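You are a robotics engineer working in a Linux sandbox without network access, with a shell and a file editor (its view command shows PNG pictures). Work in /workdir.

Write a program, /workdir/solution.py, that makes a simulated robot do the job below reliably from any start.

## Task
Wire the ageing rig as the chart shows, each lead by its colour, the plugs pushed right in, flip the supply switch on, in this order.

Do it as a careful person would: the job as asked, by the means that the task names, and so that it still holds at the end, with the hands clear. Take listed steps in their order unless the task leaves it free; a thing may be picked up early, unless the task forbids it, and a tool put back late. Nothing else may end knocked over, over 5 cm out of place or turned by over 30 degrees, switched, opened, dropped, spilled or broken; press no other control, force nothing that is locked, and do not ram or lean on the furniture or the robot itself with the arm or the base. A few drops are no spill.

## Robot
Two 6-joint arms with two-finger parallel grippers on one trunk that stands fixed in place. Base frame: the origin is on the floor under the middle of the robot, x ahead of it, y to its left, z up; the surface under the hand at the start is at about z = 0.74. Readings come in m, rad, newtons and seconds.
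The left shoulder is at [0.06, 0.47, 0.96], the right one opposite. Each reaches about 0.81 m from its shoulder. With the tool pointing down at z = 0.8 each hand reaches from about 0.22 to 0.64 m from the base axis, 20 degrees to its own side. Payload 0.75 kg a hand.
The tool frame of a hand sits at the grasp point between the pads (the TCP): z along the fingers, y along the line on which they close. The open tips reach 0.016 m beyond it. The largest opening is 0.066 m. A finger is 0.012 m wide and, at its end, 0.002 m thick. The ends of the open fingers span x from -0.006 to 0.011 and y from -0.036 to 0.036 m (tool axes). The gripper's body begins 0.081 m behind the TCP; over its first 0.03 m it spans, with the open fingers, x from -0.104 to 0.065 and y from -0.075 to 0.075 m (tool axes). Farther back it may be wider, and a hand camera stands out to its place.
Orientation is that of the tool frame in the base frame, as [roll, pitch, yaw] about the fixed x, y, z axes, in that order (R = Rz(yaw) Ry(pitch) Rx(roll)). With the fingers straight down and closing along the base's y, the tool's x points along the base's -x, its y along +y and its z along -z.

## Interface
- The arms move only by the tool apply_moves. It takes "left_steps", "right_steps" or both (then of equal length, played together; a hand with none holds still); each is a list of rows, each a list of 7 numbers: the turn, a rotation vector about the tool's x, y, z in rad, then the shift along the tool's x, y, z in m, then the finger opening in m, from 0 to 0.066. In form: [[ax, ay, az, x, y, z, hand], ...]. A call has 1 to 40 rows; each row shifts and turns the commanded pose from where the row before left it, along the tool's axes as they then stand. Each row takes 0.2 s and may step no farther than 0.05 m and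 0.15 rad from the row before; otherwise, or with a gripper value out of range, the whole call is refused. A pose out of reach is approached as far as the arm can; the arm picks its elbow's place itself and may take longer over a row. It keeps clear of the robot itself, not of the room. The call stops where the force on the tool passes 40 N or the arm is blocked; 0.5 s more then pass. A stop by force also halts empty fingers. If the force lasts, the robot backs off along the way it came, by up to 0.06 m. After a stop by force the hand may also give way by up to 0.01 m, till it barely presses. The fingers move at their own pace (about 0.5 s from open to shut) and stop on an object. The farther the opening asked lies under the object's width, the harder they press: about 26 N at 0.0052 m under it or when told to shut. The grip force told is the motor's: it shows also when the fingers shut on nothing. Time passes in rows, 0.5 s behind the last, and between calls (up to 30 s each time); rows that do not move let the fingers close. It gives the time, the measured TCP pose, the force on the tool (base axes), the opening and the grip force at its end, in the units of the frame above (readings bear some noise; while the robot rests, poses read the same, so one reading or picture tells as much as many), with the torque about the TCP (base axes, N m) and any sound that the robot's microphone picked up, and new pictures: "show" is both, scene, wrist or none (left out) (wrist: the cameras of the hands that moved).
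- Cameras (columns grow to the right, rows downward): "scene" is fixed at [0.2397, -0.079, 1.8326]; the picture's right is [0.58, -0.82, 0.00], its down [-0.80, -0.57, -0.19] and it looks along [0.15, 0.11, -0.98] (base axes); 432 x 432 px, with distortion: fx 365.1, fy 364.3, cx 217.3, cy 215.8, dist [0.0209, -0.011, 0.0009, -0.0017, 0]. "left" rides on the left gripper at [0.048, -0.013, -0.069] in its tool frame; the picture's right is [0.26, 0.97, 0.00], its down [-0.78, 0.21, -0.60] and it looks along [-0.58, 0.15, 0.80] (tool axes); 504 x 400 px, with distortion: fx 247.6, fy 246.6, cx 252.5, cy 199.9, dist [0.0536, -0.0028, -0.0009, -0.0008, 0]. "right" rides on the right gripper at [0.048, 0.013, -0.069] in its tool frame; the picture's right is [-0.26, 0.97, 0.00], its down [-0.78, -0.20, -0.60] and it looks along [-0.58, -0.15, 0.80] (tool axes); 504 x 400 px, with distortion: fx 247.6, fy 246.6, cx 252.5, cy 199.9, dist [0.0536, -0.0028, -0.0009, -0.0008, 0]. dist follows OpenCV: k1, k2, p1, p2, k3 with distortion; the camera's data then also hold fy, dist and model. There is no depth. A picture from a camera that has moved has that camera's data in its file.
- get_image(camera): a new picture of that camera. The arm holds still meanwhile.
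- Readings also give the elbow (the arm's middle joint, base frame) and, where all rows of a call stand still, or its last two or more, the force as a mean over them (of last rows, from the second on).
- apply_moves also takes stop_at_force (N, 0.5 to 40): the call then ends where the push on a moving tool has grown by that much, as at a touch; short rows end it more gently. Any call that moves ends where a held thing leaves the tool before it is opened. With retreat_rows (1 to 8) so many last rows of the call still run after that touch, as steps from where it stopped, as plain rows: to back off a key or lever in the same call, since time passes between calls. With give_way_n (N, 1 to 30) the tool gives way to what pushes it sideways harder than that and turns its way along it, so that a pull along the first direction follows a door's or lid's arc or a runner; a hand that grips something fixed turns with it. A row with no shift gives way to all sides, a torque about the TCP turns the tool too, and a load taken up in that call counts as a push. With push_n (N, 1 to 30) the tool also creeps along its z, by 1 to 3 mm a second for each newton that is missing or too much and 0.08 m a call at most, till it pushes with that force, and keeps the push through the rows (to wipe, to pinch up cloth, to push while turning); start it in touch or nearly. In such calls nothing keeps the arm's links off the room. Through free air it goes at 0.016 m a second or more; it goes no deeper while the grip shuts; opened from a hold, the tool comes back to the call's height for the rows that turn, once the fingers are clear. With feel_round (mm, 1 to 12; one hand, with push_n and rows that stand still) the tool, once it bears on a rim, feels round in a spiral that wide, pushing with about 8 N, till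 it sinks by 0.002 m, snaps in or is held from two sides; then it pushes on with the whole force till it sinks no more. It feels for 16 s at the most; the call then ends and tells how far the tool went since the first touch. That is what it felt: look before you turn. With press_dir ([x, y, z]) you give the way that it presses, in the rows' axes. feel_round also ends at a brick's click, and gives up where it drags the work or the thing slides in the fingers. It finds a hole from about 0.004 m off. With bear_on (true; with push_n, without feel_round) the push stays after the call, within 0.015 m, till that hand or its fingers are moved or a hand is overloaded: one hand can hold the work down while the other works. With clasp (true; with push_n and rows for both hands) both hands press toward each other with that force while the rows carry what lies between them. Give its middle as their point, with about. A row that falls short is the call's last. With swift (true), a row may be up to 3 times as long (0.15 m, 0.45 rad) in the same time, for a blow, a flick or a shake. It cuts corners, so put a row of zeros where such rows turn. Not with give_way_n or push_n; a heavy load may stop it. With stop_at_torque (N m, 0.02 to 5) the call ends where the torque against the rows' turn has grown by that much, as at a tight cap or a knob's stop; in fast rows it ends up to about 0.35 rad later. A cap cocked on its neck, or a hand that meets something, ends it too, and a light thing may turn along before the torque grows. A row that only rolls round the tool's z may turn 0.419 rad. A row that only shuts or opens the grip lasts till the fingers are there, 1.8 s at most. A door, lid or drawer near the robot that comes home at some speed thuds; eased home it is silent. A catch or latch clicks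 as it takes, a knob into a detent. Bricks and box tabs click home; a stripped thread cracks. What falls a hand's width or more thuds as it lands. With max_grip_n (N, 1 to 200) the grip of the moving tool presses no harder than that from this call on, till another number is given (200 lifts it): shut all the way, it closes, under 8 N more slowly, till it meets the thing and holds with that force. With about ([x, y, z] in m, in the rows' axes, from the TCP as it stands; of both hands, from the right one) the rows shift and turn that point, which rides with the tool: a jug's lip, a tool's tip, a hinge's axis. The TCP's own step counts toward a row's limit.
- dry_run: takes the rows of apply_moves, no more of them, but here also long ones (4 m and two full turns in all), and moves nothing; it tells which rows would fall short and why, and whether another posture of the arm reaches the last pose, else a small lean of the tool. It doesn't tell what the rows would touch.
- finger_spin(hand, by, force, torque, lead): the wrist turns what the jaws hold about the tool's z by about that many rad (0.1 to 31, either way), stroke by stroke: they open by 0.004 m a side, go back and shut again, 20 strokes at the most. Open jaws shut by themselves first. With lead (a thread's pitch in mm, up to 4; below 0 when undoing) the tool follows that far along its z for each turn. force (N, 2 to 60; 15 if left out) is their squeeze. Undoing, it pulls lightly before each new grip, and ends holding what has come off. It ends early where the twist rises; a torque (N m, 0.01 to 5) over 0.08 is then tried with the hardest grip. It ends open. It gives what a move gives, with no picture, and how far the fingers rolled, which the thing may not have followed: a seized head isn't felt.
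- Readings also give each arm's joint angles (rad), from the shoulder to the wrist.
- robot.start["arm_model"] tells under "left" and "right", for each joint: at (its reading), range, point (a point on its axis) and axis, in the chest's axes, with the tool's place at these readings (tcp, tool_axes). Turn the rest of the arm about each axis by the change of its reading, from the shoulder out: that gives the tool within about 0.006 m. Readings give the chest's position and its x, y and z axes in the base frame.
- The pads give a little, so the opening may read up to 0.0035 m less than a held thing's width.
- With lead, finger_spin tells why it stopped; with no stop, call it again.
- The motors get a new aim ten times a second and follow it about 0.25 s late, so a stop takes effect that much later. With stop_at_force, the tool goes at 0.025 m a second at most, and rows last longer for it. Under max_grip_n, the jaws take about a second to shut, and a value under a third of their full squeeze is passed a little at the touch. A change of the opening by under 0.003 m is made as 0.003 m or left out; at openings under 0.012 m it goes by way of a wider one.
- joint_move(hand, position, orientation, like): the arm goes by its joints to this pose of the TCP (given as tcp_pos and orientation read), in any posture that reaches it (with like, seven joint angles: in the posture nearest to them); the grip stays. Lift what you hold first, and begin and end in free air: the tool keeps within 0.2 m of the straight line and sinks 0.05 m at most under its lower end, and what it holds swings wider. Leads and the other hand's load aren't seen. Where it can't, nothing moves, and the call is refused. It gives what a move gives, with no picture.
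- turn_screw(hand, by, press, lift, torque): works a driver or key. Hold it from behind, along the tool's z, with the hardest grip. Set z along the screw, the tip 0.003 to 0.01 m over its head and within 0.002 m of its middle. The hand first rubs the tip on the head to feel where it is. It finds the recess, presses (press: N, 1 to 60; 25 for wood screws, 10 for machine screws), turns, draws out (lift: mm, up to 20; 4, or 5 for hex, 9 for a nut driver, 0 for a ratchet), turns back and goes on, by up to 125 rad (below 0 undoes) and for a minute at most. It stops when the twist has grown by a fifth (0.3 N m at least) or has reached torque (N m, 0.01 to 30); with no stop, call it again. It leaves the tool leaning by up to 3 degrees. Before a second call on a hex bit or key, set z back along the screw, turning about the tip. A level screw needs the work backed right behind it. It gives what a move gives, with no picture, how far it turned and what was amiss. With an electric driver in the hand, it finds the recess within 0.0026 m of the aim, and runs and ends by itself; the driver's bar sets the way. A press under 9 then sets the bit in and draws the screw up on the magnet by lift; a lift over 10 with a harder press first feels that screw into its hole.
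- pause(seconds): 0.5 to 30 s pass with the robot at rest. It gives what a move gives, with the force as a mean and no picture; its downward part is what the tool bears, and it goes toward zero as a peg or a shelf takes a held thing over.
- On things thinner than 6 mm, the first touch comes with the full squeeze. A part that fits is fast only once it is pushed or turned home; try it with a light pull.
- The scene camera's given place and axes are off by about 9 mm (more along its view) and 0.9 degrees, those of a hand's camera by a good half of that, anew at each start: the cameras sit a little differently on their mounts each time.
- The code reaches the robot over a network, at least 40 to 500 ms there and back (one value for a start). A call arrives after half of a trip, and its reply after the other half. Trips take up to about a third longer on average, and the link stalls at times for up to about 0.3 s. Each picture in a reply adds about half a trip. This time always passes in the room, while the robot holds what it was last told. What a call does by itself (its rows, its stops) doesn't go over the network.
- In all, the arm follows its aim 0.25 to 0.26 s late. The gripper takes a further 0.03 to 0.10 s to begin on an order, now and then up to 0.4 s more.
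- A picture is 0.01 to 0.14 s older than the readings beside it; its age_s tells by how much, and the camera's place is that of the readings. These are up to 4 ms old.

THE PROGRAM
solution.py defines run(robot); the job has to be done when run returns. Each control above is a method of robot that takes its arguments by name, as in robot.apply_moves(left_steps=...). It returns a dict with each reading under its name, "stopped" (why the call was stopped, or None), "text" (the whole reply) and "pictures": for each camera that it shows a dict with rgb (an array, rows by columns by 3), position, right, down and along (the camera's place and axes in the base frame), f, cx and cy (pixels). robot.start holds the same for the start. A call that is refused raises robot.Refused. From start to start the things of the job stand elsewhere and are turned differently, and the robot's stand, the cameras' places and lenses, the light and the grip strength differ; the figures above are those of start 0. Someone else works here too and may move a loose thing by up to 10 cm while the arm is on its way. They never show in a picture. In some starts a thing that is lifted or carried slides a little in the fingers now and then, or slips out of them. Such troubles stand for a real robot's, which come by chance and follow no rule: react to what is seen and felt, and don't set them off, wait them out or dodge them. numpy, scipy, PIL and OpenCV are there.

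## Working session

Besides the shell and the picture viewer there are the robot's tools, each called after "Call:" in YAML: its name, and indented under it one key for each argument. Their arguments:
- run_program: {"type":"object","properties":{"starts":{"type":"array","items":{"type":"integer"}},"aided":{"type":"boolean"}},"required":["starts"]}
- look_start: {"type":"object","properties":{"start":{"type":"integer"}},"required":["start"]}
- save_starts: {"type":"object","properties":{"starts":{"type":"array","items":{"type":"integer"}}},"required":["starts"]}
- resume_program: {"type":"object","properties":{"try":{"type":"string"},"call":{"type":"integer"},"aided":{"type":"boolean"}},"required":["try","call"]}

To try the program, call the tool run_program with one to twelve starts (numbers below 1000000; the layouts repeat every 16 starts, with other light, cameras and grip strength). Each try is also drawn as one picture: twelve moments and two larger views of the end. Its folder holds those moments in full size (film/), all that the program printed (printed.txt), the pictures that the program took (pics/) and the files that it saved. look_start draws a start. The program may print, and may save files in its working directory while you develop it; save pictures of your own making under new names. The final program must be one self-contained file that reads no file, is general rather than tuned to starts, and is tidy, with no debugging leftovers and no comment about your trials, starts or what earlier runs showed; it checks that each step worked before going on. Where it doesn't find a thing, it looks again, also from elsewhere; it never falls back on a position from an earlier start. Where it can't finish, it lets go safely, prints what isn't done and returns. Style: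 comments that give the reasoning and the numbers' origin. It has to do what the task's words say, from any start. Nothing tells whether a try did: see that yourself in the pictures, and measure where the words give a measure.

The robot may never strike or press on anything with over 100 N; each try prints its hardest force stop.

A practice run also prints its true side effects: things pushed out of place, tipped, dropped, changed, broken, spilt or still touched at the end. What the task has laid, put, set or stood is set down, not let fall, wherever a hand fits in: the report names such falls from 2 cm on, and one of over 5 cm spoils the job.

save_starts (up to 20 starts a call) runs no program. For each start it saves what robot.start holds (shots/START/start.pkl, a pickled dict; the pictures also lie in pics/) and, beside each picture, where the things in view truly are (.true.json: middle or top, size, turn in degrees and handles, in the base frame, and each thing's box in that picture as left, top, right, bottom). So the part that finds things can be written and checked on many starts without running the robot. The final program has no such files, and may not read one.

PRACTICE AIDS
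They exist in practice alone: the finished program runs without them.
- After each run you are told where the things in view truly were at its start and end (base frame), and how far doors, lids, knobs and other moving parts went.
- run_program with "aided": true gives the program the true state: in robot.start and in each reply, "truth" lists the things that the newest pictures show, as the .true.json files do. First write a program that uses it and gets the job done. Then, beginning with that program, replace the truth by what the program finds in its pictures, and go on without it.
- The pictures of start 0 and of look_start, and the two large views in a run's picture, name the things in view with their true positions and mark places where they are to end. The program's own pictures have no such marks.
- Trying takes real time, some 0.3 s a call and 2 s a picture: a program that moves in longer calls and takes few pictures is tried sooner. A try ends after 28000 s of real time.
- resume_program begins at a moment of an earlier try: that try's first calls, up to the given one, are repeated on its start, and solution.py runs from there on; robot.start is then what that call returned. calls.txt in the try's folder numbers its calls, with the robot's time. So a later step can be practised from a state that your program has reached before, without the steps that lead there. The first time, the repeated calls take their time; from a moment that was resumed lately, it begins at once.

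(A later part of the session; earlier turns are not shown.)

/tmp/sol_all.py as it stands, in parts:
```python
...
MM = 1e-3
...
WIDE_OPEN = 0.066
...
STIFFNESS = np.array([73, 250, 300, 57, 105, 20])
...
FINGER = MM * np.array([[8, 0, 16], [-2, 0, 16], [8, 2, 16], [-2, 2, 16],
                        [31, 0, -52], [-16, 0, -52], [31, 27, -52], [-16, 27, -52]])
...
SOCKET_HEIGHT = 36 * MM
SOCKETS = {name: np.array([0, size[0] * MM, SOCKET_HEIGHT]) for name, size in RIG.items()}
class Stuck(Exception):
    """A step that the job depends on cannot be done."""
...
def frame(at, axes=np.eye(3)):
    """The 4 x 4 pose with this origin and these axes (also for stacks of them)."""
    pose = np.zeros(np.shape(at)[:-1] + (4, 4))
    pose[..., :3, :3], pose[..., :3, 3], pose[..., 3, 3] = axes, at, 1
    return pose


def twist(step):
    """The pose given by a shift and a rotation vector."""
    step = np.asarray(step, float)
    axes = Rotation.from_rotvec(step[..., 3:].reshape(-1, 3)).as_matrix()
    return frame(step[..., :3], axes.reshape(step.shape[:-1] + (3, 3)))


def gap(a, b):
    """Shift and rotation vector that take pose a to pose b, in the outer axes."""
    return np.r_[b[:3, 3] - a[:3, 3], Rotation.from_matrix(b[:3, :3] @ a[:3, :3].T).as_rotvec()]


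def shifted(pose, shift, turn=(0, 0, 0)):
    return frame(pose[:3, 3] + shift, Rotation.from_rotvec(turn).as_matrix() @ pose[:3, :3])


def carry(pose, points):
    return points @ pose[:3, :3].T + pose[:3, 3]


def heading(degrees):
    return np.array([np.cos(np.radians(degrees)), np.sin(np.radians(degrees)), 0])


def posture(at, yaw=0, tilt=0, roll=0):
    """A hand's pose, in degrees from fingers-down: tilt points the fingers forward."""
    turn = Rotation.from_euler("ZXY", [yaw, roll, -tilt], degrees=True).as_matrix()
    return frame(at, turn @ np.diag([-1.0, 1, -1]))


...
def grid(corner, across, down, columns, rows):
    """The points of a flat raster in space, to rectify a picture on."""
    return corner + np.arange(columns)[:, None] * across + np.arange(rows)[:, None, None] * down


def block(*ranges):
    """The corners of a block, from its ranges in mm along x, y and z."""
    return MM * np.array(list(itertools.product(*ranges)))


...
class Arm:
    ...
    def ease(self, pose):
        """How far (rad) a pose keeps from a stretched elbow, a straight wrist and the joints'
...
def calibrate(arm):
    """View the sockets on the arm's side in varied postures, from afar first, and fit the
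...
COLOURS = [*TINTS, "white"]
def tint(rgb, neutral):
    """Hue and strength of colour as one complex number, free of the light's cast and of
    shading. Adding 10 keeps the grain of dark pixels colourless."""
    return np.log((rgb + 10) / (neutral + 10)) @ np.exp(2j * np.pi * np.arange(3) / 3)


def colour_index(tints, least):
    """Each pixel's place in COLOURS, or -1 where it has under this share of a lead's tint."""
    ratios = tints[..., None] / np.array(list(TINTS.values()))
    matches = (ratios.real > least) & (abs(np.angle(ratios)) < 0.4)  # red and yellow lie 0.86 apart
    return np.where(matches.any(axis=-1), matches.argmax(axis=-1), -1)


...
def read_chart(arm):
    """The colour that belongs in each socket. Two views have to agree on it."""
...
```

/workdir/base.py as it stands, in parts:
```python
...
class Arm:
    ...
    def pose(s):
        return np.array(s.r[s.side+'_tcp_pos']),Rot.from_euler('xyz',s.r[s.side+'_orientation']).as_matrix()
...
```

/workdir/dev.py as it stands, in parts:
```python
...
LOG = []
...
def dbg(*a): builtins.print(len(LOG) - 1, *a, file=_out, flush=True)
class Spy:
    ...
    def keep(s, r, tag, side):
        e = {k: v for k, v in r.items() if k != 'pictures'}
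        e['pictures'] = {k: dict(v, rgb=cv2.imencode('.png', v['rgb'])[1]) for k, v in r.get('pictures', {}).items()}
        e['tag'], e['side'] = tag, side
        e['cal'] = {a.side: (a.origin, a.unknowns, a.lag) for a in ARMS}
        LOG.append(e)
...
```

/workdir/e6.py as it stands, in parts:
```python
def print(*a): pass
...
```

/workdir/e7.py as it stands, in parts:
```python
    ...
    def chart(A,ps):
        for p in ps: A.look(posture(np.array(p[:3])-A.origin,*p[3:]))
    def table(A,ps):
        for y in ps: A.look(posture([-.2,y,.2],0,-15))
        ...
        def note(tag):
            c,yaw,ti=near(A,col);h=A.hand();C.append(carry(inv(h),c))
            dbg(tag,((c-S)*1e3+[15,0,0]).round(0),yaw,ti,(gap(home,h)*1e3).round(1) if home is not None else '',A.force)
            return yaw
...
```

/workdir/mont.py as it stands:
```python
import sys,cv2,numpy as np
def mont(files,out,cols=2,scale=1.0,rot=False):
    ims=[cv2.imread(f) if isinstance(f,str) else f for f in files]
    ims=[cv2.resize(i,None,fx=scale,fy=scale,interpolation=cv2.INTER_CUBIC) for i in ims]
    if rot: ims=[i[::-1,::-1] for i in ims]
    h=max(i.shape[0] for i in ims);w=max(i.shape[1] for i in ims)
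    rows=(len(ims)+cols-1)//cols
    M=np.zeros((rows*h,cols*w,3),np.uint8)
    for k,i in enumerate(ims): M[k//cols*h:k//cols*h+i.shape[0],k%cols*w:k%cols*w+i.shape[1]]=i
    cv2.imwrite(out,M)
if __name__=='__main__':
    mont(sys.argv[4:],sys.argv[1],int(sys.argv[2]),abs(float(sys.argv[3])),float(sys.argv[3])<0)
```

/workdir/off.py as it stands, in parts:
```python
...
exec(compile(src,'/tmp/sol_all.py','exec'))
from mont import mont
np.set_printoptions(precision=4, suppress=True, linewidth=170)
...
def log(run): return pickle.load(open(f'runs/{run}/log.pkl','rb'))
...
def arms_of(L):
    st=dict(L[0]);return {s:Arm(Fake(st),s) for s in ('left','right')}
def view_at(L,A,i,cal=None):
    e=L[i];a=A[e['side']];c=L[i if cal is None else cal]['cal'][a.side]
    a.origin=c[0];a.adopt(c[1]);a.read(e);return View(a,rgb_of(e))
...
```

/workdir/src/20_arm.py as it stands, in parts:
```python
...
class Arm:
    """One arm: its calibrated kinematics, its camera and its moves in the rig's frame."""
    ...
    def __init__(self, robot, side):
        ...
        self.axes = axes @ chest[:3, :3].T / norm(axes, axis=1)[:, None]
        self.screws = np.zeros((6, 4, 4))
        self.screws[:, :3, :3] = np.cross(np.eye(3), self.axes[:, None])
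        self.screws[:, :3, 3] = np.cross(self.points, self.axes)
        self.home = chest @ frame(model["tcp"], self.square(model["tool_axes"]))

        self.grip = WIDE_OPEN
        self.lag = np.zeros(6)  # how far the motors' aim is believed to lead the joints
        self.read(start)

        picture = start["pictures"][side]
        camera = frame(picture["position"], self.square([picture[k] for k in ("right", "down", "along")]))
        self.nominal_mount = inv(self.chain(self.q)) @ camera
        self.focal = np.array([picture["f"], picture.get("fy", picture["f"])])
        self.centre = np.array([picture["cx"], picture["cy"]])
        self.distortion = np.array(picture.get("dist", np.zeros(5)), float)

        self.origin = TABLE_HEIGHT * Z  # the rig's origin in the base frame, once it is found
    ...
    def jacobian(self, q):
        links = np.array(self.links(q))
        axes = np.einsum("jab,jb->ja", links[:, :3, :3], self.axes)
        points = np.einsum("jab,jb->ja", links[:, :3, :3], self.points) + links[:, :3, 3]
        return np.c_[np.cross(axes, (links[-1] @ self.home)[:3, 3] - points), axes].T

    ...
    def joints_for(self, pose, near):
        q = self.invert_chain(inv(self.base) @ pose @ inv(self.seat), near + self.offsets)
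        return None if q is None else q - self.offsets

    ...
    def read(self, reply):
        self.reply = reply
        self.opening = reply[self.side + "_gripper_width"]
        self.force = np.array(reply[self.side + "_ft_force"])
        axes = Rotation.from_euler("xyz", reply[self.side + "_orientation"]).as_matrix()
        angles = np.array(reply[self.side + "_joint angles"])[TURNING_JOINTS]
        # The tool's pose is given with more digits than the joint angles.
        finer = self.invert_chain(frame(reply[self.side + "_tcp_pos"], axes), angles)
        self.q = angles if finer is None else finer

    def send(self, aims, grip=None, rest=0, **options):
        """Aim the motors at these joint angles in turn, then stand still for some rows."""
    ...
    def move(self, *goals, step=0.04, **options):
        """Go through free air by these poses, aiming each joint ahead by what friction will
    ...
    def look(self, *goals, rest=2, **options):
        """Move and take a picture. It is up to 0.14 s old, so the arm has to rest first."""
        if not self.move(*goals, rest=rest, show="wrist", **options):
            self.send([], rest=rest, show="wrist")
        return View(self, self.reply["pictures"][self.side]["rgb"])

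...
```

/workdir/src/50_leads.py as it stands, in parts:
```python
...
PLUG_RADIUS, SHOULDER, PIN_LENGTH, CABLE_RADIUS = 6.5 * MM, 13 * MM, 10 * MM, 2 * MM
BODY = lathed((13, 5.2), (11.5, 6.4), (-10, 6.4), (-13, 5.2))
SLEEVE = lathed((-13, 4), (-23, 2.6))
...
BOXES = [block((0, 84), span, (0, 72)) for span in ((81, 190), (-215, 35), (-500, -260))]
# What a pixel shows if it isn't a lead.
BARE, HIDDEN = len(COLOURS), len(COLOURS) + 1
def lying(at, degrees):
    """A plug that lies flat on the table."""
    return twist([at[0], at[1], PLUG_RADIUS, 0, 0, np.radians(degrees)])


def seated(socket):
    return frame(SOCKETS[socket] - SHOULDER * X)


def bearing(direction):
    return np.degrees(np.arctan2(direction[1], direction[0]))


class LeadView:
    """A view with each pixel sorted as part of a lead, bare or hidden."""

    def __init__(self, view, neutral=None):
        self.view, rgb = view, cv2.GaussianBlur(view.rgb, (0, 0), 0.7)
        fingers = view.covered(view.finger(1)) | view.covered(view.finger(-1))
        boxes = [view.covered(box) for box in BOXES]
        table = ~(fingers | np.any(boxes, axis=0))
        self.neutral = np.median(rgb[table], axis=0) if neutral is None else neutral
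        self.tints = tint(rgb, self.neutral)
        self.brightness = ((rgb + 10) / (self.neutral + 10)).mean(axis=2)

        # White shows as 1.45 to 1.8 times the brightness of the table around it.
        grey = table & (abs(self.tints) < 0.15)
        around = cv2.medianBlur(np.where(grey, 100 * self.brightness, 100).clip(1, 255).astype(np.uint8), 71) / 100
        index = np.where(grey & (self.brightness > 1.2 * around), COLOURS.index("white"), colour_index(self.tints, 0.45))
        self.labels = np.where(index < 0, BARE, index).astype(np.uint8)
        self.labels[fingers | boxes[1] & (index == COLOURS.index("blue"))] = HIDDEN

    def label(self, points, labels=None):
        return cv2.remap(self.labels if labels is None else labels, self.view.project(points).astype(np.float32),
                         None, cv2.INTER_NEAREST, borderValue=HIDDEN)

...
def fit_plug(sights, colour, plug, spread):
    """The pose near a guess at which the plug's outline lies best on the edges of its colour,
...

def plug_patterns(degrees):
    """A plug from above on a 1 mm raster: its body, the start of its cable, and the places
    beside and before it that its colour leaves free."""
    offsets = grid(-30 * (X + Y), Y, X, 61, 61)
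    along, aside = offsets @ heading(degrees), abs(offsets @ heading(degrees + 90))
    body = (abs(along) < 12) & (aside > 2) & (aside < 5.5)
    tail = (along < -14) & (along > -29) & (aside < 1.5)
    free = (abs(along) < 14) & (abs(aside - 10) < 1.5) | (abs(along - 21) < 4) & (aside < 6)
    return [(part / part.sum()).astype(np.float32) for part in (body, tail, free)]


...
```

```bash
cd /workdir; cat > f13.py <<'E'
from off import *
L=log('008_start2');A=arms_of(L);view_at(L,A,14);view_at(L,A,28)
print(A['left'].limits.T)
for a in A.values():
  for k in SOCKETS:
    r=[[round(a.ease(posture(SOCKETS[k]+[-.017,0,.012],0,t,-a.sign*r)),2) for r in (0,10,20,30)] for t in (15,22,30)]
    if np.max(r)>-.2: print(a.side,k,np.array(r).tolist())
t=time.time();n=0
for x in (-.06,-.1,-.14,-.18,-.22):
  for yaw in (-30,0,30,70):
    s=''
    for y in np.arange(.26,-.56,-.02):
        k=[any(a.ease(posture([x,y,.018],yaw,22,-a.sign*r))>0 for r in (0,10)) for a in A.values()];s+=' LRB'[k[0]+2*k[1]] if any(k) else '.';n+=3
    print('%5.2f %3d'%(x,yaw),s)
print(' '*10+''.join('|' if round(y*100)%10==0 else ' ' for y in np.arange(.26,-.56,-.02)),(time.time()-t)/n)
E
python3 f13.py
```

```text
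[[-3.0543 -1.8151  0.0349 -3.0543 -1.8326 -3.0543]
 [ 3.0543  1.2217  3.1067  3.0543  2.1991  3.0543]]
left OUT [[0.47, 0.37, 0.29, 0.3], [0.35, 0.19, 0.1, 0.14], [0.22, 0.03, -0.12, 0.03]]
left IN [[0.22, 0.29, 0.34, 0.27], [0.27, 0.33, 0.22, 0.09], [0.3, 0.29, 0.07, -0.12]]
left 1 [[0.04, 0.16, 0.23, 0.27], [0.11, 0.21, 0.27, 0.14], [0.17, 0.24, 0.2, -0.03]]
left 2 [[-1.0, -0.01, 0.11, 0.18], [-0.15, 0.07, 0.16, 0.21], [0.01, 0.12, 0.19, 0.07]]
left 3 [[-1.0, -1.0, -0.08, 0.05], [-1.0, -1.0, 0.01, 0.1], [-1.0, -0.07, 0.06, 0.13]]
left 4 [[-1.0, -1.0, -1.0, -1.0], [-1.0, -1.0, -1.0, -0.08], [-1.0, -1.0, -0.32, -0.02]]
right IN [[-1.0, -1.0, -1.0, -1.0], [-1.0, -1.0, -1.0, -0.25], [-1.0, -1.0, -1.0, -0.1]]
right 1 [[-1.0, -1.0, -0.07, 0.06], [-1.0, -1.0, 0.01, 0.1], [-1.0, -0.07, 0.06, 0.13]]
right 2 [[-1.0, 0.0, 0.12, 0.18], [-0.15, 0.08, 0.17, 0.14], [0.0, 0.12, 0.2, 0.01]]
right 3 [[0.05, 0.17, 0.24, 0.23], [0.12, 0.21, 0.26, 0.06], [0.17, 0.24, 0.14, -0.1]]
right 4 [[0.2, 0.28, 0.32, 0.19], [0.25, 0.32, 0.17, 0.01], [0.28, 0.26, 0.04, -0.18]]
right A [[0.44, 0.31, 0.2, 0.18], [0.34, 0.15, 0.01, 0.02], [0.23, 0.02, -0.19, -0.09]]
right B [[0.39, 0.25, 0.19, 0.22], [0.24, 0.08, 0.0, 0.08], [0.12, -0.08, -0.19, 0.0]]
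right C [[0.31, 0.22, 0.2, 0.28], [0.15, 0.03, 0.03, 0.15], [0.02, -0.17, -0.11, 0.09]]
right D [[0.26, 0.21, 0.24, 0.35], [0.09, 0.02, 0.09, 0.23], [-0.08, -0.2, -0.02, 0.17]]
-0.06 -30 LLLLLLLLLLLLLLLLLLBBBRRRRRRRRRRRRRRRRRRRR
-0.06   0 LLLLLLLLLLLLLLLLBBBBRRRRRRRRRRRRRRR......
-0.06  30 LLLLLLLLLLLLLLLLBBRRRRRRRRRRRRRRRRRRRRRRR
-0.06  70 LLLLLLLLLLLLLLL.RRRRRRRRRRRRRRRRRRRRRRRRR
-0.10 -30 LLLLLLLLLLLLLLLLLBBBBBRRRRRRRRRRRRRRRRRRR
-0.10   0 .LLLLLLLLLLLLLLBBBBBBBRRRRRRRRRRR........
-0.10  30 LLLLLLLLLLLLLLBBBBBBRRRRRRRR....RRRRRRRRR
-0.10  70 LLLLLLLLLLLLLLLBRRRRRRRRRRRRRRRRRRRRRRRRR
-0.14 -30 LLLLLLL.LLLLLLLLBBBBBBBBRRRRRRRRRRRRRRRRR
-0.14   0 ..LLLLLLLLLLLLBBBBBBBBBRRRRRRRRRR........
-0.14  30 LLLLLLLLLLLLLBBBBBBBBRRRRR.........RRRRRR
-0.14  70 LLLLLLLLLLLLLLBBBBRRRRRRRRRRRRRRRRRRRRRRR
-0.18 -30 LLLL.....LLLLLLBBBBBBBBBBRRRRRRRRRRRRRRRR
-0.18   0 ..LLLLLLLLLLLBBBBBBBBBBBRRRRRRRRR........
-0.18  30 LLLLLLLLLLLLBBBBBBBBBBRRRR.........RRRRRR
-0.18  70 LLLLLLLLLLLLBBBBBBBRRRRRRRRRRRRRRRRRRRRRR
-0.22 -30 LLLL......LLLLLBBBBBBBBBBBRRRRRRRRRRRRRRR
-0.22   0 LLLLLLLLLLLLLBBBBBBBBBBBRRRRRRRRRR....RRR
-0.22  30 LLLLLLLLLLLBBBBBBBBBBBRRRR.........RRRRRR
-0.22  70 LLLLLLLLLLLLBBBBBBBRRRRRRRRRRRRRRRRRRRRRR
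             |    |    |    |    |    |    |    |   0.0043155099318279485
```

```bash
cd /workdir; python3 - <<'E'
s=open('src/50_leads.py').read()
s=s[:s.index('def plug_patterns')]
s=s.replace('''    def __init__(self, view, neutral=None):''','''    def __init__(self, view):''')
s=s.replace('''        self.neutral = np.median(rgb[table], axis=0) if neutral is None else neutral
        self.tints = tint(rgb, self.neutral)
        self.brightness = ((rgb + 10) / (self.neutral + 10)).mean(axis=2)
''','''        neutral = np.median(rgb[table], axis=0)
        self.tints = tint(rgb, neutral)
        self.brightness = ((rgb + 10) / (neutral + 10)).mean(axis=2)
''').replace('''        around = cv2.medianBlur(np.where(grey, 100 * self.brightness, 100).clip(1, 255).astype(np.uint8), 71) / 100
        index = np.where(grey & (self.brightness > 1.2 * around), COLOURS.index("white"), colour_index(self.tints, 0.45))
''','''        around = cv2.blur(grey * self.brightness, (71, 71)) / (cv2.blur(grey * 1.0, (71, 71)) + 1e-6)
        index = colour_index(self.tints, 0.45)
        index[grey & (self.brightness > 1.17 * around)] = COLOURS.index("white")
''')
s+='''def plug_pattern(degrees):
    """A plug from above: its colour counts on the body and the start of the cable, and counts
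    against it beside and before the body."""
    offsets = grid(-20 * (X + Y), Y, X, 41, 41) * TABLE_RASTER / MM
    along, aside = offsets @ heading(degrees), abs(offsets @ heading(degrees + 90))
    body = (abs(along) < 12) & (aside > 2) & (aside < 5.5)
    tail = (along < -14) & (along > -29) & (aside < 1.6)
    free = (abs(along) < 14) & (abs(aside - 10) < 1.5) | (abs(along - 21) < 4) & (aside < 6)
    return (0.7 * body / body.sum() + 0.3 * tail / tail.sum() - free / free.sum()).astype(np.float32)


class Survey:
    """What some views from above show of the leads on the table."""

    def __init__(self, views, taken):
        self.sights = [LeadView(view) for view in views]
        maps = []
        for sight in self.sights:
            labels = sight.labels.copy()
            for socket in taken:
                labels[sight.view.covered(carry(seated(socket), np.r_[BODY, SLEEVE]), 1)] = HIDDEN
            maps.append(sight.label(TABLE, labels))
        self.maps = np.array(maps)

    def shows(self, plug):
        """Whether some view would show all of a plug that lay here."""
        return any((sight.label(carry(plug, BODY)[None]) != HIDDEN).all() for sight in self.sights)

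    def plugs(self, colour):
        """The rough poses of the loose plugs of a colour, the plainest first."""
        own = (self.maps == COLOURS.index(colour)).sum(axis=0)
        bare = (self.maps == BARE).sum(axis=0)
        # Where other things hide the table in every view, the colour is as likely as not.
        share = ((own + 0.1) / (own + bare + 0.2)).astype(np.float32)
        headings = np.arange(-180, 180, 12)
        scores = np.array([cv2.filter2D(share, -1, plug_pattern(degrees)) for degrees in headings])
        score, found = scores.max(axis=0) * (cv2.blur((own > 0) * 1.0, (13, 13)) > 0.2), []
        while score.max() > 0.55:  # a plug in full view scores 0.7 to 0.9, a cable up to 0.5
            row, column = np.unravel_index(score.argmax(), score.shape)
            found.append(lying(TABLE[row, column], headings[scores[:, row, column].argmax()]))
            score[(abs(carry(inv(found[-1]), TABLE)) < [0.032, 0.009, 1]).all(axis=2)] = 0
        return found

    def cloud(self, spot):
        """Points on the leads within 0.13 m of a spot, and their colours' indices. A point
        counts where two views show one colour and none shows bare ground. That leaves a
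        streak of 20 mm or so upright through each cable, whose middle is its height."""
        ground = grid(spot * [1, 1, 0] - 0.13 * (X + Y), 1.5 * MM * Y, 1.5 * MM * X, 174, 174)
        heights = np.arange(-8, 65, 4) * MM
        labels = np.array([[sight.label(ground + height * Z) for height in heights] for sight in self.sights])
        possible = (labels != BARE).all(axis=0) & (ground[..., 0] < 0)
        points, indices = [], []
        for index in range(len(COLOURS)):
            filled = possible & ((labels == index).sum(axis=0) >= 2)
            columns = filled.sum(axis=0) >= 2
            filled = filled[:, columns]
            points.append(ground[columns] + np.outer(heights @ filled / filled.sum(axis=0), Z))
            indices += [index] * len(points[-1])
        return np.vstack(points), np.array(indices)


def trace_tail(plug, points):
    """Poses along the cable behind a plug, 6 mm apart, from the points of its colour."""
    at, way, tail = carry(plug, -22 * MM * X), plug[:3, 0], []
    for _ in range(14):
        # A crossing cable may hide a step or two.
        for step in (6 * MM, 12 * MM, 18 * MM):
            near = points[norm((points - at + step * way)[:, :2], axis=1) < 4.5 * MM]
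            if len(near) >= 4:
                break
        else:
            break
        way = heading(bearing(at - near.mean(axis=0) + 4 * MM * way))
        at = near.mean(axis=0)
        tail.append(lying(at, bearing(way)))
    return tail


'''
s=s.replace('''# What a pixel shows if it isn't a lead.''','''# The table before the rig, at the height of a lying plug's axis.
TABLE_RASTER = 1.5 * MM
TABLE = grid(np.array([-0.34, -0.65, PLUG_RADIUS]), TABLE_RASTER * Y, TABLE_RASTER * X, 670, 235)
# What a pixel shows if it isn't a lead.''')
open('src/50_leads.py','w').write(s)
E
cat > src/60_plan.py <<'E'
# ---------------------------------------------------------------- planning grips and places

def lattice(corners, counts):
    """Points all through a solid with eight corners, given in block()'s order."""
    shares = np.array(list(itertools.product(*(np.linspace(0, 1, count) for count in counts))))
    weights = np.prod(abs(shares[:, None] - list(itertools.product((1, 0), repeat=3))), axis=2)
    return weights @ corners


# The gripper's body from the robot's description, its camera, and a finger, in the tool frame.
HAND_POINTS = np.r_[lattice(block((-104, 65), (-75, 75), (-81, -111)), (9, 9, 2)),
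                    lattice(block((30, 70), (-30, 30), (-64, -81)), (3, 3, 2))]
FINGER_POINTS = lattice(FINGER, (9, 3, 5))
# What the hand keeps out of, with some mm to spare: the boxes, the lamps that stand on the
# last one, and the chart behind them.
KEEP_OUT = [block((-3, 90), (-505, 195), (-50, 76)), block((58, 90), (-485, -275), (0, 156)),
            block((98, 500), (-900, 900), (0, 900))]


def has_room(hand, opening, taken):
    """Whether the hand keeps clear of the rig, the plugs in it and, but for its fingers, the table."""
    body = carry(hand, HAND_POINTS)
    finger = FINGER_POINTS + opening / 2 * Y
    points = np.r_[body, carry(hand, finger), carry(hand, finger * [1, -1, 1])]
    solids = KEEP_OUT + [SOCKETS[socket] + block((-38, 0), (-9, 9), (-50, 9)) for socket in taken]
    return body[:, 2].min() > 30 * MM and not any(
        ((points > solid[0]) & (points < solid[-1])).all(axis=1).any() for solid in solids)


def hand_at(arm, handle, tilt, roll, opening, clearance):
    """The hand's pose with its fingers' ends astride a handle (a plug or a piece of cable) and
    their lowest corner this far above the table. Positive roll leans it toward its shoulder."""
    hand = posture(np.zeros(3), bearing(handle[:3, 0]), tilt, -arm.sign * roll)
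    ends = carry(hand, np.r_[FINGER[:2] + opening / 2 * Y, FINGER[:2] - opening / 2 * Y])
    place = carry(handle, -MM * X) - ends.mean(axis=0)
    return shifted(hand, [place[0], place[1], clearance - ends[:, 2].min()])


def hand_when_home(arm, socket, hold):
    """The hand's pose at which a plug with this pose in it is home, or None where the arm
    cannot take that. A round plug may go in rolled, which lengthens the arm's reach."""
    options = []
    for roll in (0, 10, -10, 20, 30):
        hand = seated(socket) @ twist([0, 0, 0, np.radians(-arm.sign * roll), 0, 0]) @ inv(hold)
        ease = arm.ease(hand)
        if ease > 0.04 and has_room(hand, 2 * PLUG_RADIUS, []):
            options.append((min(ease, 0.2) - 0.004 * abs(roll), hand))
    return max(options, key=lambda option: option[0])[1] if options else None


def grips(arm, handle, opening, taken, clearance=1.2 * MM, tilts=(22, 15, 30, 5, -10)):
    """The hand's poses that can take a handle from above, the best first. A tilt of 22 degrees
    keeps the gripper's body off the lamps when the plug goes in."""
    for tilt, roll in itertools.product(tilts, (0, 10, -10)):
        hand = hand_at(arm, handle, tilt, roll, opening, clearance)
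        if can_come_down(arm, hand, opening, taken):
            yield hand


def can_come_down(arm, hand, opening, taken):
    return has_room(hand, opening, taken) and arm.ease(hand) > 0 and arm.ease(shifted(hand, 0.05 * Z)) > -0.05


def grip_to_insert(arm, plug, socket, opening, taken):
    """A grip on a loose plug that also serves to push it into its socket, or None."""
    return next((hand for hand in grips(arm, plug, opening, taken, tilts=(22, 18, 30))
                 if hand_when_home(arm, socket, held(hand, plug)) is not None), None)


def held(hand, plug):
    """A plug's pose in a hand that has shut on it: the fingers centre and align it."""
    hold = inv(hand) @ plug
    axis = hold[:3, 0] * [1, 0, 1] / norm(hold[[0, 2], 0])
    return frame(hold[:3, 3] * [1, 0, 1], np.c_[axis, Y, np.cross(axis, Y)])


class Surroundings:
    """A loose plug with the cable behind it and all other parts of leads near it."""

    def __init__(self, survey, colour, plug):
        self.survey, self.plug = survey, plug
        points, indices = survey.cloud(plug[:3, 3])
        own = indices == COLOURS.index(colour)
        self.tail = trace_tail(plug, points[own])
        itself = (abs(carry(inv(plug), points) + 5 * MM * X) < [0.025, 0.009, 1]).all(axis=1)
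        for piece in self.tail:
            itself |= (abs(carry(inv(piece), points)) < [0.008, 0.006, 1]).all(axis=1)
        self.others = points[~(own & itself)]

    def room_beside(self, handle, half_length, above=-1.0):
        """How far to either side of a handle no other lead lies or hangs. One that came
        between the fingers would be carried along and pulled out of its socket."""
        points = abs(carry(inv(handle), self.others[self.others[:, 2] > above]))
        return np.sort(np.r_[points[points[:, 0] < half_length, 1], [0.05] * 3])[2]  # two may be stray

    def opening_for(self, handle, half_length):
        """The widest useful opening at which the fingers (2 mm thick) come down freely."""
        return min(2 * (self.room_beside(handle, half_length) - 2.5 * MM), 24 * MM)

    def places(self, handle, socket, anchor):
        """Poses to lay the plug down in, the best first: near, free of other leads, facing the
        rig and within the lead's length of its other end."""
        options = []
        for x, y, degrees in itertools.product(np.arange(-0.22, -0.06, 0.015), np.arange(-0.5, 0.2, 0.015),
                                               range(-60, 61, 20)):
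            place = lying((x, y), degrees)
            if anchor is not None and norm(carry(place, -SHOULDER * X) - anchor) > LEAD_SPAN:
                continue
            way = gap(handle, place @ inv(self.plug) @ handle)
            length = norm(way[:2])
            cost = length + 0.03 * abs(way[5]) + 0.0002 * abs(degrees) + 0.1 * abs(y - SOCKETS[socket][1])
            if length < 0.12 and self.survey.shows(place):
                path = lying(handle[:3, 3] + way[:3] / 2, bearing(way))
                cost -= 8 * min(self.room_beside(place, 25 * MM), 22 * MM)
                cost += 8 * max(8 * MM - self.room_beside(path, length / 2, above=12 * MM), 0)
            else:
                cost -= 8 * 12 * MM  # unseen ground counts as fairly free
            options.append((cost, place))
        return [place for _, place in sorted(options, key=lambda option: option[0])]


E
cat > src/70_job.py <<'E'
# ---------------------------------------------------------------- handling plugs

class Mishap(Exception):
    """A step went wrong in a way that another try can mend."""


def go(arm, *goals, **options):
    if not arm.move(*goals, **options):
        raise Mishap(f"a move was stopped: {arm.reply['stopped']}")


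def risen(arm, height=0.1):
    """The hand's pose, raised till its fingers are above all leads."""
    hand = arm.hand()
    return shifted(hand, max(height - hand[2, 3], 0) * Z)


def lower(arm, hand):
    """Come straight down to a pose. Each move corrects the one before, to within 1 mm."""
    for height in (18, 5, 0):
        go(arm, shifted(hand, height * MM * Z), step=0.012)
    if norm(gap(arm.hand(), hand)[:3]) > MM:
        go(arm, hand)


def shut(arm, widths):
    """Shut the fingers, without leaning on the table, and check what they hold by its width."""
    arm.send([arm.q], grip=0, rest=3)
    if not widths[0] < arm.opening < widths[1]:
        raise Mishap(f"the fingers shut to {arm.opening / MM:.1f} mm")


def lay_down(arm, hand, lift):
    """Carry what is held this far above the table to where the hand has this pose, and let go."""
    go(arm, risen(arm, hand[2, 3] + lift), shifted(hand, lift * Z), step=0.02)
    go(arm, shifted(hand, 6 * MM * Z), step=0.015)
    go(arm, shifted(hand, 1.5 * MM * Z))
    let_go(arm)


def let_go(arm):
    """Open only as far as needed, so as not to catch a neighbour, and rise clear."""
    arm.send([arm.q], grip=max(arm.opening + 8 * MM, 14 * MM), rest=2)
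    arm.move(risen(arm), step=0.03)


def push(arm, goal, point, direction, forces, sound):
    """Press along the straight line through the hand's pose goal, with these forces (N) at a
    point, till the sound is heard. The joints are springs, so each is aimed ahead by its share
    of the load; plain moves would press askew. A pair (force, radius) also circles the aim."""
    free, trim = arm.lag, 0.0

    def aim(force, aside=0.0):
        hand = arm.hand()
        depth = (hand - goal)[:3, 3] @ direction + MM
        q = arm.joints_for(shifted(goal, depth * direction + trim * Z + aside), arm.q)
        if q is None:
            raise Mishap("the push leads out of reach")
        ahead, across = (arm.jacobian(q).T @ np.r_[way, np.cross(point - hand[:3, 3], way)]
                         for way in (direction, np.cross(Z, direction)))
        torques = force * ahead
        # Beyond 8 N m the first joint trails so far that the robot takes the arm for blocked.
        # The rest of the force is then applied along the arm.
        torques -= across * (torques[0] - np.clip(torques[0], -8, 8)) / across[0]
        return q + free + torques / STIFFNESS

    heard = False
    for force, radius in forces:
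        target = aim(force)
        circle = [aim(force, radius * (0.6 * np.sin(angle) * Y - np.cos(angle) * Z))
                  for angle in np.radians(range(0, 361, 45)) if radius]
        done = arm.send([(arm.q + arm.lag + target) / 2, *circle, target], rest=1)
        heard = arm.heard(sound)
        note("push", force, radius, gap(goal, arm.hand()) * 1e3, arm.force)
        if heard or not done:
            break
        if force > 3:
            trim = np.clip(trim - 0.5 * (arm.hand() - goal)[2, 3], -3 * MM, 3 * MM)
    arm.send([arm.q + arm.lag / 2, arm.q], rest=1)
    return heard


# Plugs snap home at 16 to 20 N. The first steps are gentle, to let the pin find its hole.
PLUG_PUSH = [(1.5, 0), (5, 0), (10, 0), (15, 0), (19, 0), (22, 0), (23, 0), (18, 2 * MM), (22, 3.5 * MM)]
PLUG_WIDTHS, CABLE_WIDTHS = (9.5 * MM, 13.5 * MM), (0.7 * MM, 6 * MM)
CARRY_HEIGHT = 55 * MM  # passes over the seated plugs' cables
LEAD_SPAN = 0.37        # a lead is 0.43 m long and too stiff to be pulled straight


def insert(arm, socket, colour, hold):
    """Carry the held plug to its socket and push it in. Tells whether it snapped home."""
    home, start = hand_when_home(arm, socket, hold), arm.hand()
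    rise = (CARRY_HEIGHT - PLUG_RADIUS) * Z
    # Backing off first draws the pin from under whatever lies on it.
    backed = shifted(start, 8 * MM * (Z - heading(bearing((start @ hold)[:3, 0]))))
    lifted = shifted(backed, rise - 8 * MM * Z)
    go(arm, backed, lifted, step=0.015)
    go(arm, shifted(lifted, min(-0.085 - lifted[0, 3], 0) * X),
       shifted(home, -0.065 * X + (CARRY_HEIGHT - SOCKET_HEIGHT) * Z), step=0.025)

    # The plug may have slid in the fingers, so measure where it sits now.
    view = arm.look(shifted(home, -0.045 * X + 4 * MM * Z), step=0.012)
    plug, contrast = fit_plug([LeadView(view)], colour, view.hand @ hold, (1.2, 0.4, 2, 0, 2, 1))
    slide = gap(view.hand @ hold, plug)
    note("hold", contrast, slide * 1e3, arm.opening)
    home = hand_when_home(arm, socket, held(view.hand, plug))
    if (home is None or arm.opening < PLUG_WIDTHS[0] or slide[0] < -5 * MM
            or contrast < (0.15 if colour == "white" else 0.35)):
        raise Mishap("the plug doesn't sit right in the fingers")

    home = shifted(home, -0.6 * MM * Z)  # a pin that comes in high jams, one that comes in low doesn't
    for before in (10, 4, 1.5):
        go(arm, shifted(home, -(PIN_LENGTH + before * MM) * X), step=0.008, rest=1)
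    snapped = push(arm, home, SOCKETS[socket], X, PLUG_PUSH, "snap")
    if not snapped and (home - arm.hand())[0, 3] > 0.7 * PIN_LENGTH:
        raise Mishap("the pin didn't find its hole")
    return snapped


def leave_socket(arm):
    arm.send([], grip=22 * MM, rest=3)
    arm.move(shifted(arm.hand(), -0.04 * arm.hand()[:3, 2]), step=0.02)


def standing_out(arm, socket, colour):
    """How far a plug of this colour stands out of the socket beyond its seat; None if there is none."""
    above = max((posture(SOCKETS[socket] + [-0.035, 0, 0.06], 0, 15, -arm.sign * roll) for roll in (0, 10, 20, 30)),
                key=lambda hand: min(arm.ease(hand), 0.1))
    sight = LeadView(arm.look(risen(arm, 0.085), above, grip=WIDE_OPEN))
    fits = [fit_plug([sight], colour, shifted(seated(socket), -out * X), (2, 1, 0, 0, 0, 2)) for out in (0, 6 * MM)]
    plug, contrast = max(fits, key=lambda fit: fit[1])
    note("standing", socket, contrast, gap(seated(socket), plug) * 1e3)
    return (seated(socket) - plug)[0, 3] if contrast > (0.15 if colour in ("white", "blue") else 0.3) else None


def press_home(arm, socket, out):
    """Take a plug that sticks part of the way in its socket, and push it the rest."""
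    plug = lying((0, 0), 0)
    home = hand_when_home(arm, socket, held(hand_at(arm, plug, 22, 0, 0, MM), plug))
    hand = shifted(home, -out * X)
    go(arm, risen(arm), shifted(hand, 0.04 * Z), grip=22 * MM)
    lower(arm, hand)
    shut(arm, PLUG_WIDTHS)
    return push(arm, home, SOCKETS[socket], X, PLUG_PUSH[1:], "snap")


# ---------------------------------------------------------------- the supply switch

KNOB_HEIGHT, KNOB_TRAVEL = 80 * MM, 16 * MM


def find_knob(arm):
    """The middle of the red knob on the supply's top."""
    top = grid(np.array([0.01, 0.1, KNOB_HEIGHT]), 0.5 * MM * Y, 0.5 * MM * X, 140, 120)
    for y, tilt in ((0.145, 25), (0.13, 30), (0.16, 20)):
        sight = LeadView(arm.look(risen(arm, 0.13), posture([-0.01, y, 0.14], 0, tilt), grip=WIDE_OPEN))
        red = (sight.label(top) == COLOURS.index("red")).astype(np.uint8)
        count, blobs, sizes, _ = cv2.connectedComponentsWithStats(red)
        areas = sizes[1:, cv2.CC_STAT_AREA] * 0.25
        note("knob", areas)
        if count > 1 and areas.max() > 80:  # mm2; the pilot lamp beside it is much smaller
            return top[blobs == 1 + areas.argmax()].mean(axis=0)
    raise Stuck("the supply switch was not found")


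def switch_on(arm):
    """Slide the knob to its right, where the top says ON, with the inside of a finger."""
    for attempt in range(4):
        knob = find_knob(arm)
        note("knob", knob)
        if knob[1] < SOCKETS["OUT"][1] - 0.35 * KNOB_TRAVEL:  # its slot is centred over OUT
            return
        if attempt < 3:
            hand = shifted(hand_at(arm, frame(knob), 35, 0, 0, KNOB_HEIGHT - 4 * MM), -9 * MM * Y)
            try:
                go(arm, shifted(hand, 0.035 * Z), grip=40 * MM)
                lower(arm, hand)
                go(arm, shifted(hand, -4 * MM * Y), step=2 * MM)
                push(arm, hand, knob, -Y, [(force, 0) for force in (1, 2, 3, 4, 5, 6, 8, 10 + 2 * attempt)], "click")
            except Mishap:
                pass  # the next look tells whether it has moved
    raise Stuck("the supply switch didn't go over")


# ---------------------------------------------------------------- the job

class Job:
    def __init__(self, robot):
        self.left, self.right = self.arms = Arm(robot, "left"), Arm(robot, "right")
        self.working = self.right  # the arm that isn't parked
        self.chart = {}
        self.done = set()                              # sockets with their plug right in
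        self.loose = {colour: [] for colour in COLOURS}  # where loose plugs were last seen
        self.tries = Counter()

    def park(self, arm):
        arm.move(risen(arm, 0.15), posture(np.array([0.3, 0.33 * arm.sign, 0.98]) - arm.origin, 0, -15),
                 grip=WIDE_OPEN)

    def use(self, arm):
        """One arm works at a time while the other waits at its side."""
        if arm is not self.working:
            self.park(self.working)
            self.working = arm
        return arm

    def by_nearness(self, point):
        return sorted(self.arms, key=lambda arm: norm(carry(arm.base, arm.points[0]) - point))

    def ends(self, colour):
        return [socket for socket, its in self.chart.items() if its == colour]

    def open_ends(self, colour):
        return [socket for socket in self.ends(colour) if socket not in self.done]

    # ----- looking

    def remember(self, survey):
        for colour in COLOURS:
            if self.open_ends(colour):
                found = survey.plugs(colour)
                unseen = [plug for plug in self.loose[colour] if not survey.shows(plug)
                          and all(norm(gap(plug, other)[:3]) > 15 * MM for other in found)]
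                self.loose[colour] = (found + unseen)[:len(self.open_ends(colour))]

    def overlook(self, arm, x=-0.2):
        """Look over this arm's half of the table."""
        spans = (-0.07, 0.04, 0.15) if arm is self.left else (-0.16, -0.25, -0.34, -0.43)
        self.use(arm)
        self.remember(Survey([arm.look(risen(arm), posture([x, y, 0.2], 0, -15), grip=WIDE_OPEN) for y in spans],
                             self.done))
        note("loose", {c: [(p[:2, 3].round(3), round(bearing(p[:3, 0]))) for p in ps] for c, ps in self.loose.items()})

    def search(self):
        """Look over the table, from other places each time, till a plug for some socket is known."""
        for x, arm in itertools.product((-0.2, -0.26, -0.14), sorted(self.arms, key=lambda a: a is not self.working)):
            self.overlook(arm, x)
            if any(self.loose[colour] for colour in COLOURS if self.open_ends(colour)):
                return
        raise Stuck("no more loose plugs are to be seen")

    def survey(self, arm, plug):
        """Three views of a plug and its cable from above, 24 degrees apart. They all lean toward
        the shoulder as far as the arm's reach requires."""
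        spot = carry(plug, -0.02 * X)
        spot[0] = min(spot[0], -0.07)
        axis = heading(bearing(carry(arm.base, arm.points[0]) - spot) + 90)
        hands = max(([shifted(posture(spot, 0, tilt, roll), 0, lean * axis) @ frame([0.015, 0, -0.135])
                      for tilt, roll in ((-10, 12), (-10, -12), (11, 0))] for lean in np.radians((0, 8, 16, 24, 32))),
                    key=lambda hands: min(0.03, *map(arm.ease, hands)))
        self.use(arm)
        survey = Survey([arm.look(risen(arm), hand, grip=WIDE_OPEN) for hand in hands], self.done)
        self.remember(survey)
        return survey

    # ----- choosing

    def choose(self):
        """The socket and the plug to do next: short ways first, no lead crossed over itself, and
        where possible no cable laid over a plug that is still to be taken."""
        options = []
        for colour in COLOURS:
            for socket, plug in itertools.product(self.open_ends(colour), self.loose[colour]):
                mate, = set(self.ends(colour)) - {socket}
                other = next((p for p in self.loose[colour] if p is not plug), seated(mate))
                crossed = mate not in self.done and (plug - other)[1, 3] * (SOCKETS[socket] - SOCKETS[mate])[1] < 0
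                route = cable_route(seated(socket), other)
                covered = sum(np.exp(-(norm((route - p[:3, 3])[:, :2], axis=1).min() / 0.025) ** 2)
                              for c in COLOURS if c != colour for p in self.loose[c] if self.open_ends(c))
                options.append((norm(plug[:3, 3] - SOCKETS[socket]) + 0.2 * covered + 0.4 * crossed
                                + 0.5 * (colour == self.chart["OUT"]) + 0.1 * self.tries[socket], socket, plug))
        return min(options, key=lambda option: option[0])[1:] if options else None

    # ----- wiring

    def take(self, arm, colour, plug, hand, opening, widths):
        """Grip a plug or its cable. A last look from just above, in the posture of the grip,
        corrects the aim and shows whether the plug is still there. Gives its pose."""
        view = arm.look(risen(arm), shifted(hand, 0.08 * Z), shifted(hand, 0.055 * Z), grip=opening)
        seen, contrast = fit_plug([LeadView(view)], colour, plug, (1.5, 1.5, 0, 0, 0, 2))
        note("take", contrast, gap(plug, seen) * 1e3)
        if widths is PLUG_WIDTHS:
            if contrast < 0.25 or norm(gap(plug, seen)[:3]) > 5 * MM:
                raise Mishap("the plug is no longer where it was")
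            hand, plug = seen @ inv(plug) @ hand, seen
        lower(arm, hand)
        note("down", gap(hand, arm.hand()) * 1e3, arm.force)
        shut(arm, widths)
        return plug

    def connect(self, socket, plug):
        """One try to bring a plug into its socket or, where other leads or the arms' reach
        don't allow that, to a better place. Gives the plug's new pose if it is still loose."""
        colour = self.chart[socket]
        # The farther arm presses less well, so it gets only the first try.
        pushers = self.by_nearness(SOCKETS[socket])[:1 if self.tries[socket] else 2]
        able = [arm for arm in pushers if grip_to_insert(arm, plug, socket, 20 * MM, []) is not None]
        arm = (able or self.by_nearness(plug[:3, 3]))[0]
        survey = self.survey(arm, plug)
        found = min(survey.plugs(colour), key=lambda other: norm(gap(plug, other)[:3]), default=None)
        if found is None:
            self.loose[colour] = [other for other in self.loose[colour] if other is not plug]
            raise Mishap("the plug is no longer where it was")
        if norm(gap(plug, found)[:3]) > 35 * MM:
            return found
        plug, contrast = fit_plug(survey.sights, colour, found, (2, 2, 0, 0, 0, 8))
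        around = Surroundings(survey, colour, plug)
        opening = around.opening_for(plug, SHOULDER)
        note("connect", socket, arm.side, plug[:3, 3], bearing(plug[:3, 0]), contrast, opening, len(around.tail))
        keep("around", around)
        hand = grip_to_insert(arm, plug, socket, opening, self.done) if arm in pushers and opening > 17 * MM else None
        if hand is None:
            return self.move_aside(arm, around, socket, pushers)

        plug = self.take(arm, colour, plug, hand, opening, PLUG_WIDTHS)
        start = arm.hand()
        try:
            snapped = insert(arm, socket, colour, held(start, shifted(plug, 0.5 * MM * Z)))
        except Mishap:
            if arm.opening > CABLE_WIDTHS[0]:
                arm.move(shifted(arm.hand(), min(-0.07 - arm.hand()[0, 3], 0) * X), step=0.015)
                lay_down(arm, shifted(start, 2 * MM * Z), CARRY_HEIGHT - PLUG_RADIUS)
            raise
        leave_socket(arm)
        self.loose[colour] = [other for other in self.loose[colour] if norm(gap(plug, other)[:3]) > 10 * MM]
        self.settle(socket, arm, snapped)
        return None

    def move_aside(self, arm, around, socket, pushers):
        """Take a plug, or else its cable, where the fingers find room, and lay it down where an
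        arm can take it for its socket. Gives its new pose."""
        colour, plug = self.chart[socket], around.plug
        handles = [(plug, PLUG_WIDTHS, 17 * MM, 1.2 * MM)] + [(piece, CABLE_WIDTHS, 13 * MM, 0) for piece in around.tail[1:]]
        mate, = set(self.ends(colour)) - {socket}
        anchor = carry(seated(mate), -SHOULDER * X) if mate in self.done else None
        # With each failed try, a tighter gap will do.
        for handle, widths, least, clearance in sorted(
                handles, key=lambda h: max(h[2] - around.opening_for(h[0], 9 * MM), 0)):
            opening = max(around.opening_for(handle, 9 * MM), least)
            hands = list(itertools.islice(grips(arm, handle, opening, self.done, clearance), 0, None, 2))
            for place in around.places(handle, socket, anchor)[:400] if hands else []:
                if any(grip_to_insert(pusher, shifted(place, 0.012 * way * Y), socket, 24 * MM, self.done) is not None
                       for pusher in pushers for way in (-pusher.sign,)):
                    for hand in hands:
                        there = place @ inv(plug) @ hand
                        if can_come_down(arm, there, opening, self.done):
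                            note("aside", widths, opening, gap(plug, handle), place[:3, 3], bearing(place[:3, 0]))
                            self.take(arm, colour, plug, hand, opening, widths)
                            # A plug that is drawn by its cable stays low, to come out from under others.
                            lay_down(arm, there, CARRY_HEIGHT - PLUG_RADIUS if handle is plug else 10 * MM)
                            return place
        raise Mishap("no grip on the plug or its cable is within reach")

    def settle(self, socket, arm=None, snapped=False):
        """Look at a socket, push a plug that stands out of it right in, and note the outcome."""
        near = self.by_nearness(SOCKETS[socket])[0]
        self.done.discard(socket)
        for _ in range(3):
            out = standing_out(self.use(arm or near), socket, self.chart[socket])
            # The catch takes over the last 4 mm; the picture is good to 1 mm.
            if snapped or out is not None and out < 2.5 * MM:
                self.done.add(socket)
                return
            if out is None:
                break
            arm = self.use(near)
            snapped = press_home(arm, socket, out)
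            leave_socket(arm)
        raise Mishap(f"the plug isn't in socket {socket}")

    def attempt(self, socket, step, *arguments):
        try:
            return step(socket, *arguments)
        except Mishap as mishap:
            print(f"{self.chart[socket]} lead to {socket}: {mishap}")
            self.tries[socket] += 1
            if self.working.grip == 0:
                let_go(self.working)
            return None

    def wire(self):
        while sum(self.tries.values()) < 25:
            if any(arm.popped for arm in self.arms) or len(self.done) == len(self.chart):
                for arm in self.arms:
                    arm.popped = False
                for socket in sorted(self.done, key=lambda name: SOCKETS[name][1]):
                    self.attempt(socket, self.settle)
                if len(self.done) == len(self.chart):
                    return
            if self.choose() is None:
                self.search()
            socket, plug = self.choose()
            for _ in range(5):
                plug = self.attempt(socket, self.connect, plug)
                if plug is None:
                    break
            else:
                self.tries[socket] += 1
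        raise Stuck("too many tries have failed")

    def run(self):
        calibrate(self.use(self.left))
        self.chart = read_chart(self.left)
        self.overlook(self.left)
        calibrate(self.use(self.right))
        self.overlook(self.right)
        self.wire()
        switch_on(self.use(self.left))


def cable_route(a, b):
    """Roughly the bow in which a lead lies between two plugs."""
    ends = [carry(plug, -23 * MM * X) for plug in (a, b)]
    bulge = 0.65 * np.sqrt(max(0.41 ** 2 - norm(ends[0] - ends[1]) ** 2, 0.01))
    t = np.linspace(0, 1, 40)[:, None]
    return ((1 - t) ** 3 * ends[0] + 3 * t * (1 - t) ** 2 * (ends[0] - bulge * a[:3, 0])
            + 3 * t * t * (1 - t) * (ends[1] - bulge * b[:3, 0]) + t ** 3 * ends[1])


def run(robot):
    job = Job(robot)
    try:
        job.run()
        print("All five leads are in as the chart shows, and the supply is on.")
    except (Stuck, robot.Refused) as reason:
        missing = ", ".join(socket for socket in SOCKETS if socket not in job.done) or "none"
        print(f"Not finished: {reason}. Sockets not wired: {missing}. The supply is not switched on.")
    job.park(job.working)
E
python3 - <<'E'
s=open('/workdir/src/20_arm.py').read()
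s=s.replace('''        self.reply = reply
''','''        self.reply = reply
        self.popped |= self.heard("pop")
''').replace('''        self.read(start)
''','''        self.popped = False     # whether a plug was heard to come out
        self.read(start)
''')
open('/workdir/src/20_arm.py','w').write(s)
E
python3 -c "
from off import *
L=log('008_start2');print(L[0]['text'][-300:]);print({l for s in (1,2,3,5,6,8) for e in log(f'008_start{s}') for l in e['text'].splitlines() if 'heard' in l})"; grep -il click runs/*/out.txt runs/*/printed.txt
```

```text
t_ft_torque: [0.0, 0.04, -0.02]
right_gripper_width: 0.0661
right_gripper_force: 0.1
right_joint angles: [1.056, 0.281, 0.0, 1.152, 0.002, 1.724, 1.052]
right_elbow: [0.1289, -0.3481, 1.232]
chest position: [0.0001, -0.0, 0.9599]
chest axes: [[1.0, -0.0002, 0.0], [0.0002, 1.0, 0.0], [0.0, 0.0, 1.0]]
{'heard: snap', 'heard: pop'}
```

```bash
cd /workdir; cat >> dev.py <<'E'
def note(*a): dbg('t%.0f' % LOG[-1]['clock'], *[np.round(x, 3 if np.max(np.abs(x), initial=0) < .6 else 1) if isinstance(x, np.ndarray) else round(float(x), 4) if isinstance(x, (float, np.floating)) else x for x in a])
def keep(name, o): LOG[-1][name] = {k: v for k, v in vars(o).items() if k != 'survey'}
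def print(*a): dbg('PRINT', *a); builtins.print(*a)
E
cat > build.sh <<'E'
#!/bin/bash
# build.sh dev|final
cd /workdir
if [ "$1" = final ]; then cat src/*.py | grep -v -E '^\s*(note|keep)\(' > solution.py; else cat src/*.py dev.py > solution.py; fi
python3 -c "import ast;ast.parse(open('solution.py').read())" && wc -l solution.py
E
chmod +x build.sh; sed -i 's/^from mont import mont/from mont import mont\ndef note(*a): print(*a)\ndef keep(*a): pass/' off.py
cat > f14.py <<'E'
from off import *
L=log('008_start2');A=arms_of(L)
V=[view_at(L,A,i) for i in (28,29,30)];view_at(L,A,14)
t=time.time();S=Survey(V,[]);print(time.time()-t)
P={c:S.plugs(c) for c in COLOURS};print(time.time()-t,{c:[p[:2,3] for p in P[c]] for c in P})
p=min(P['green'],key=lambda p:-p[1,3]);p,k=fit_plug(S.sights,'green',p,(2,2,0,0,0,8));print(time.time()-t,k)
a=Surroundings(S,'green',p);print(time.time()-t,len(a.tail),len(a.others),a.opening_for(p,.013),[round(a.opening_for(h,.009),3) for h in a.tail])
pl=a.places(p,'4',None);print(time.time()-t,len(pl),[(q[:2,3],bearing(q[:3,0])) for q in pl[:3]])
h=grip_to_insert(A['right'],p,'C',.024,[]);print(time.time()-t,h,held(h,p))
for k in SOCKETS: print(k,[None if (x:=hand_when_home(a_,k,held(h,p))) is None else round(np.degrees(np.arcsin(x[2,1]))) for a_ in A.values()],end=';')
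hand = shifted(hand_at(A['left'], frame(np.array([.042,.143,.08])), 35, 0, 0, KNOB_HEIGHT - 4 * MM), -9 * MM * Y);print(A['left'].ease(hand),carry(hand,HAND_POINTS).max(0))
print([A['left'].ease(posture(MM * np.array([-112, y, height]), yaw, tilt)) for y, height, yaw, tilt in ((-65, 330, -20, 58), (-45, 330, -15, 62), (-45, 290, -25, 45),(-25, 330, -35, 60), (-65, 290, -5, 55), (-45, 360, -20, 68))])
for x in (-.2,-.26,-.14): print([round(A[s].ease(posture([x,y,.2],0,-15)),2) for s,Y_ in (('left',(-.07,.04,.15)),('right',(-.16,-.25,-.34,-.43))) for y in Y_])
print([A['left'].ease(posture([-0.01, y, 0.14], 0, tilt)) for y, tilt in ((0.145, 25), (0.13, 30), (0.16, 20))])
E
python3 f14.py
```

```text
0.14423131942749023
1.657536506652832 {'red': [array([-0.04 , -0.254]), array([-0.0415, -0.173 ])], 'yellow': [], 'green': [array([-0.115 , -0.3035]), array([-0.1255, -0.383 ]), array([-0.148, -0.302]), array([-0.166, -0.38 ])], 'blue': [array([-0.136, -0.182])], 'white': []}
1.83146071434021 0.14569462650985762
1.9634344577789307 6 1861 0.024 [np.float64(0.008), np.float64(0.008), np.float64(0.008), np.float64(0.009), np.float64(0.008), np.float64(0.01)]
2.5343217849731445 3619 [(array([-0.145, -0.29 ]), np.float64(-59.99999999999999)), (array([-0.145, -0.305]), np.float64(59.99999999999999)), (array([-0.145, -0.29 ]), np.float64(59.99999999999999))]Traceback (most recent call last):
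    m, n = a.shape[-2:]
    ^^^^
ValueError: not enough values to unpack (expected 2, got 0)

During handling of the above exception, another exception occurred:

Traceback (most recent call last):
  File "/workdir/f14.py", line 9, in <module>
    h=grip_to_insert(A['right'],p,'C',.024,[]);print(time.time()-t,h,held(h,p))
                                                                     ~~~~^^^^^
  File "/tmp/sol_all.py", line 814, in held
    hold = inv(hand) @ plug
           ~~~^^^^^^
numpy.linalg.LinAlgError: 0-dimensional array given. Array must be at least two-dimensional
```

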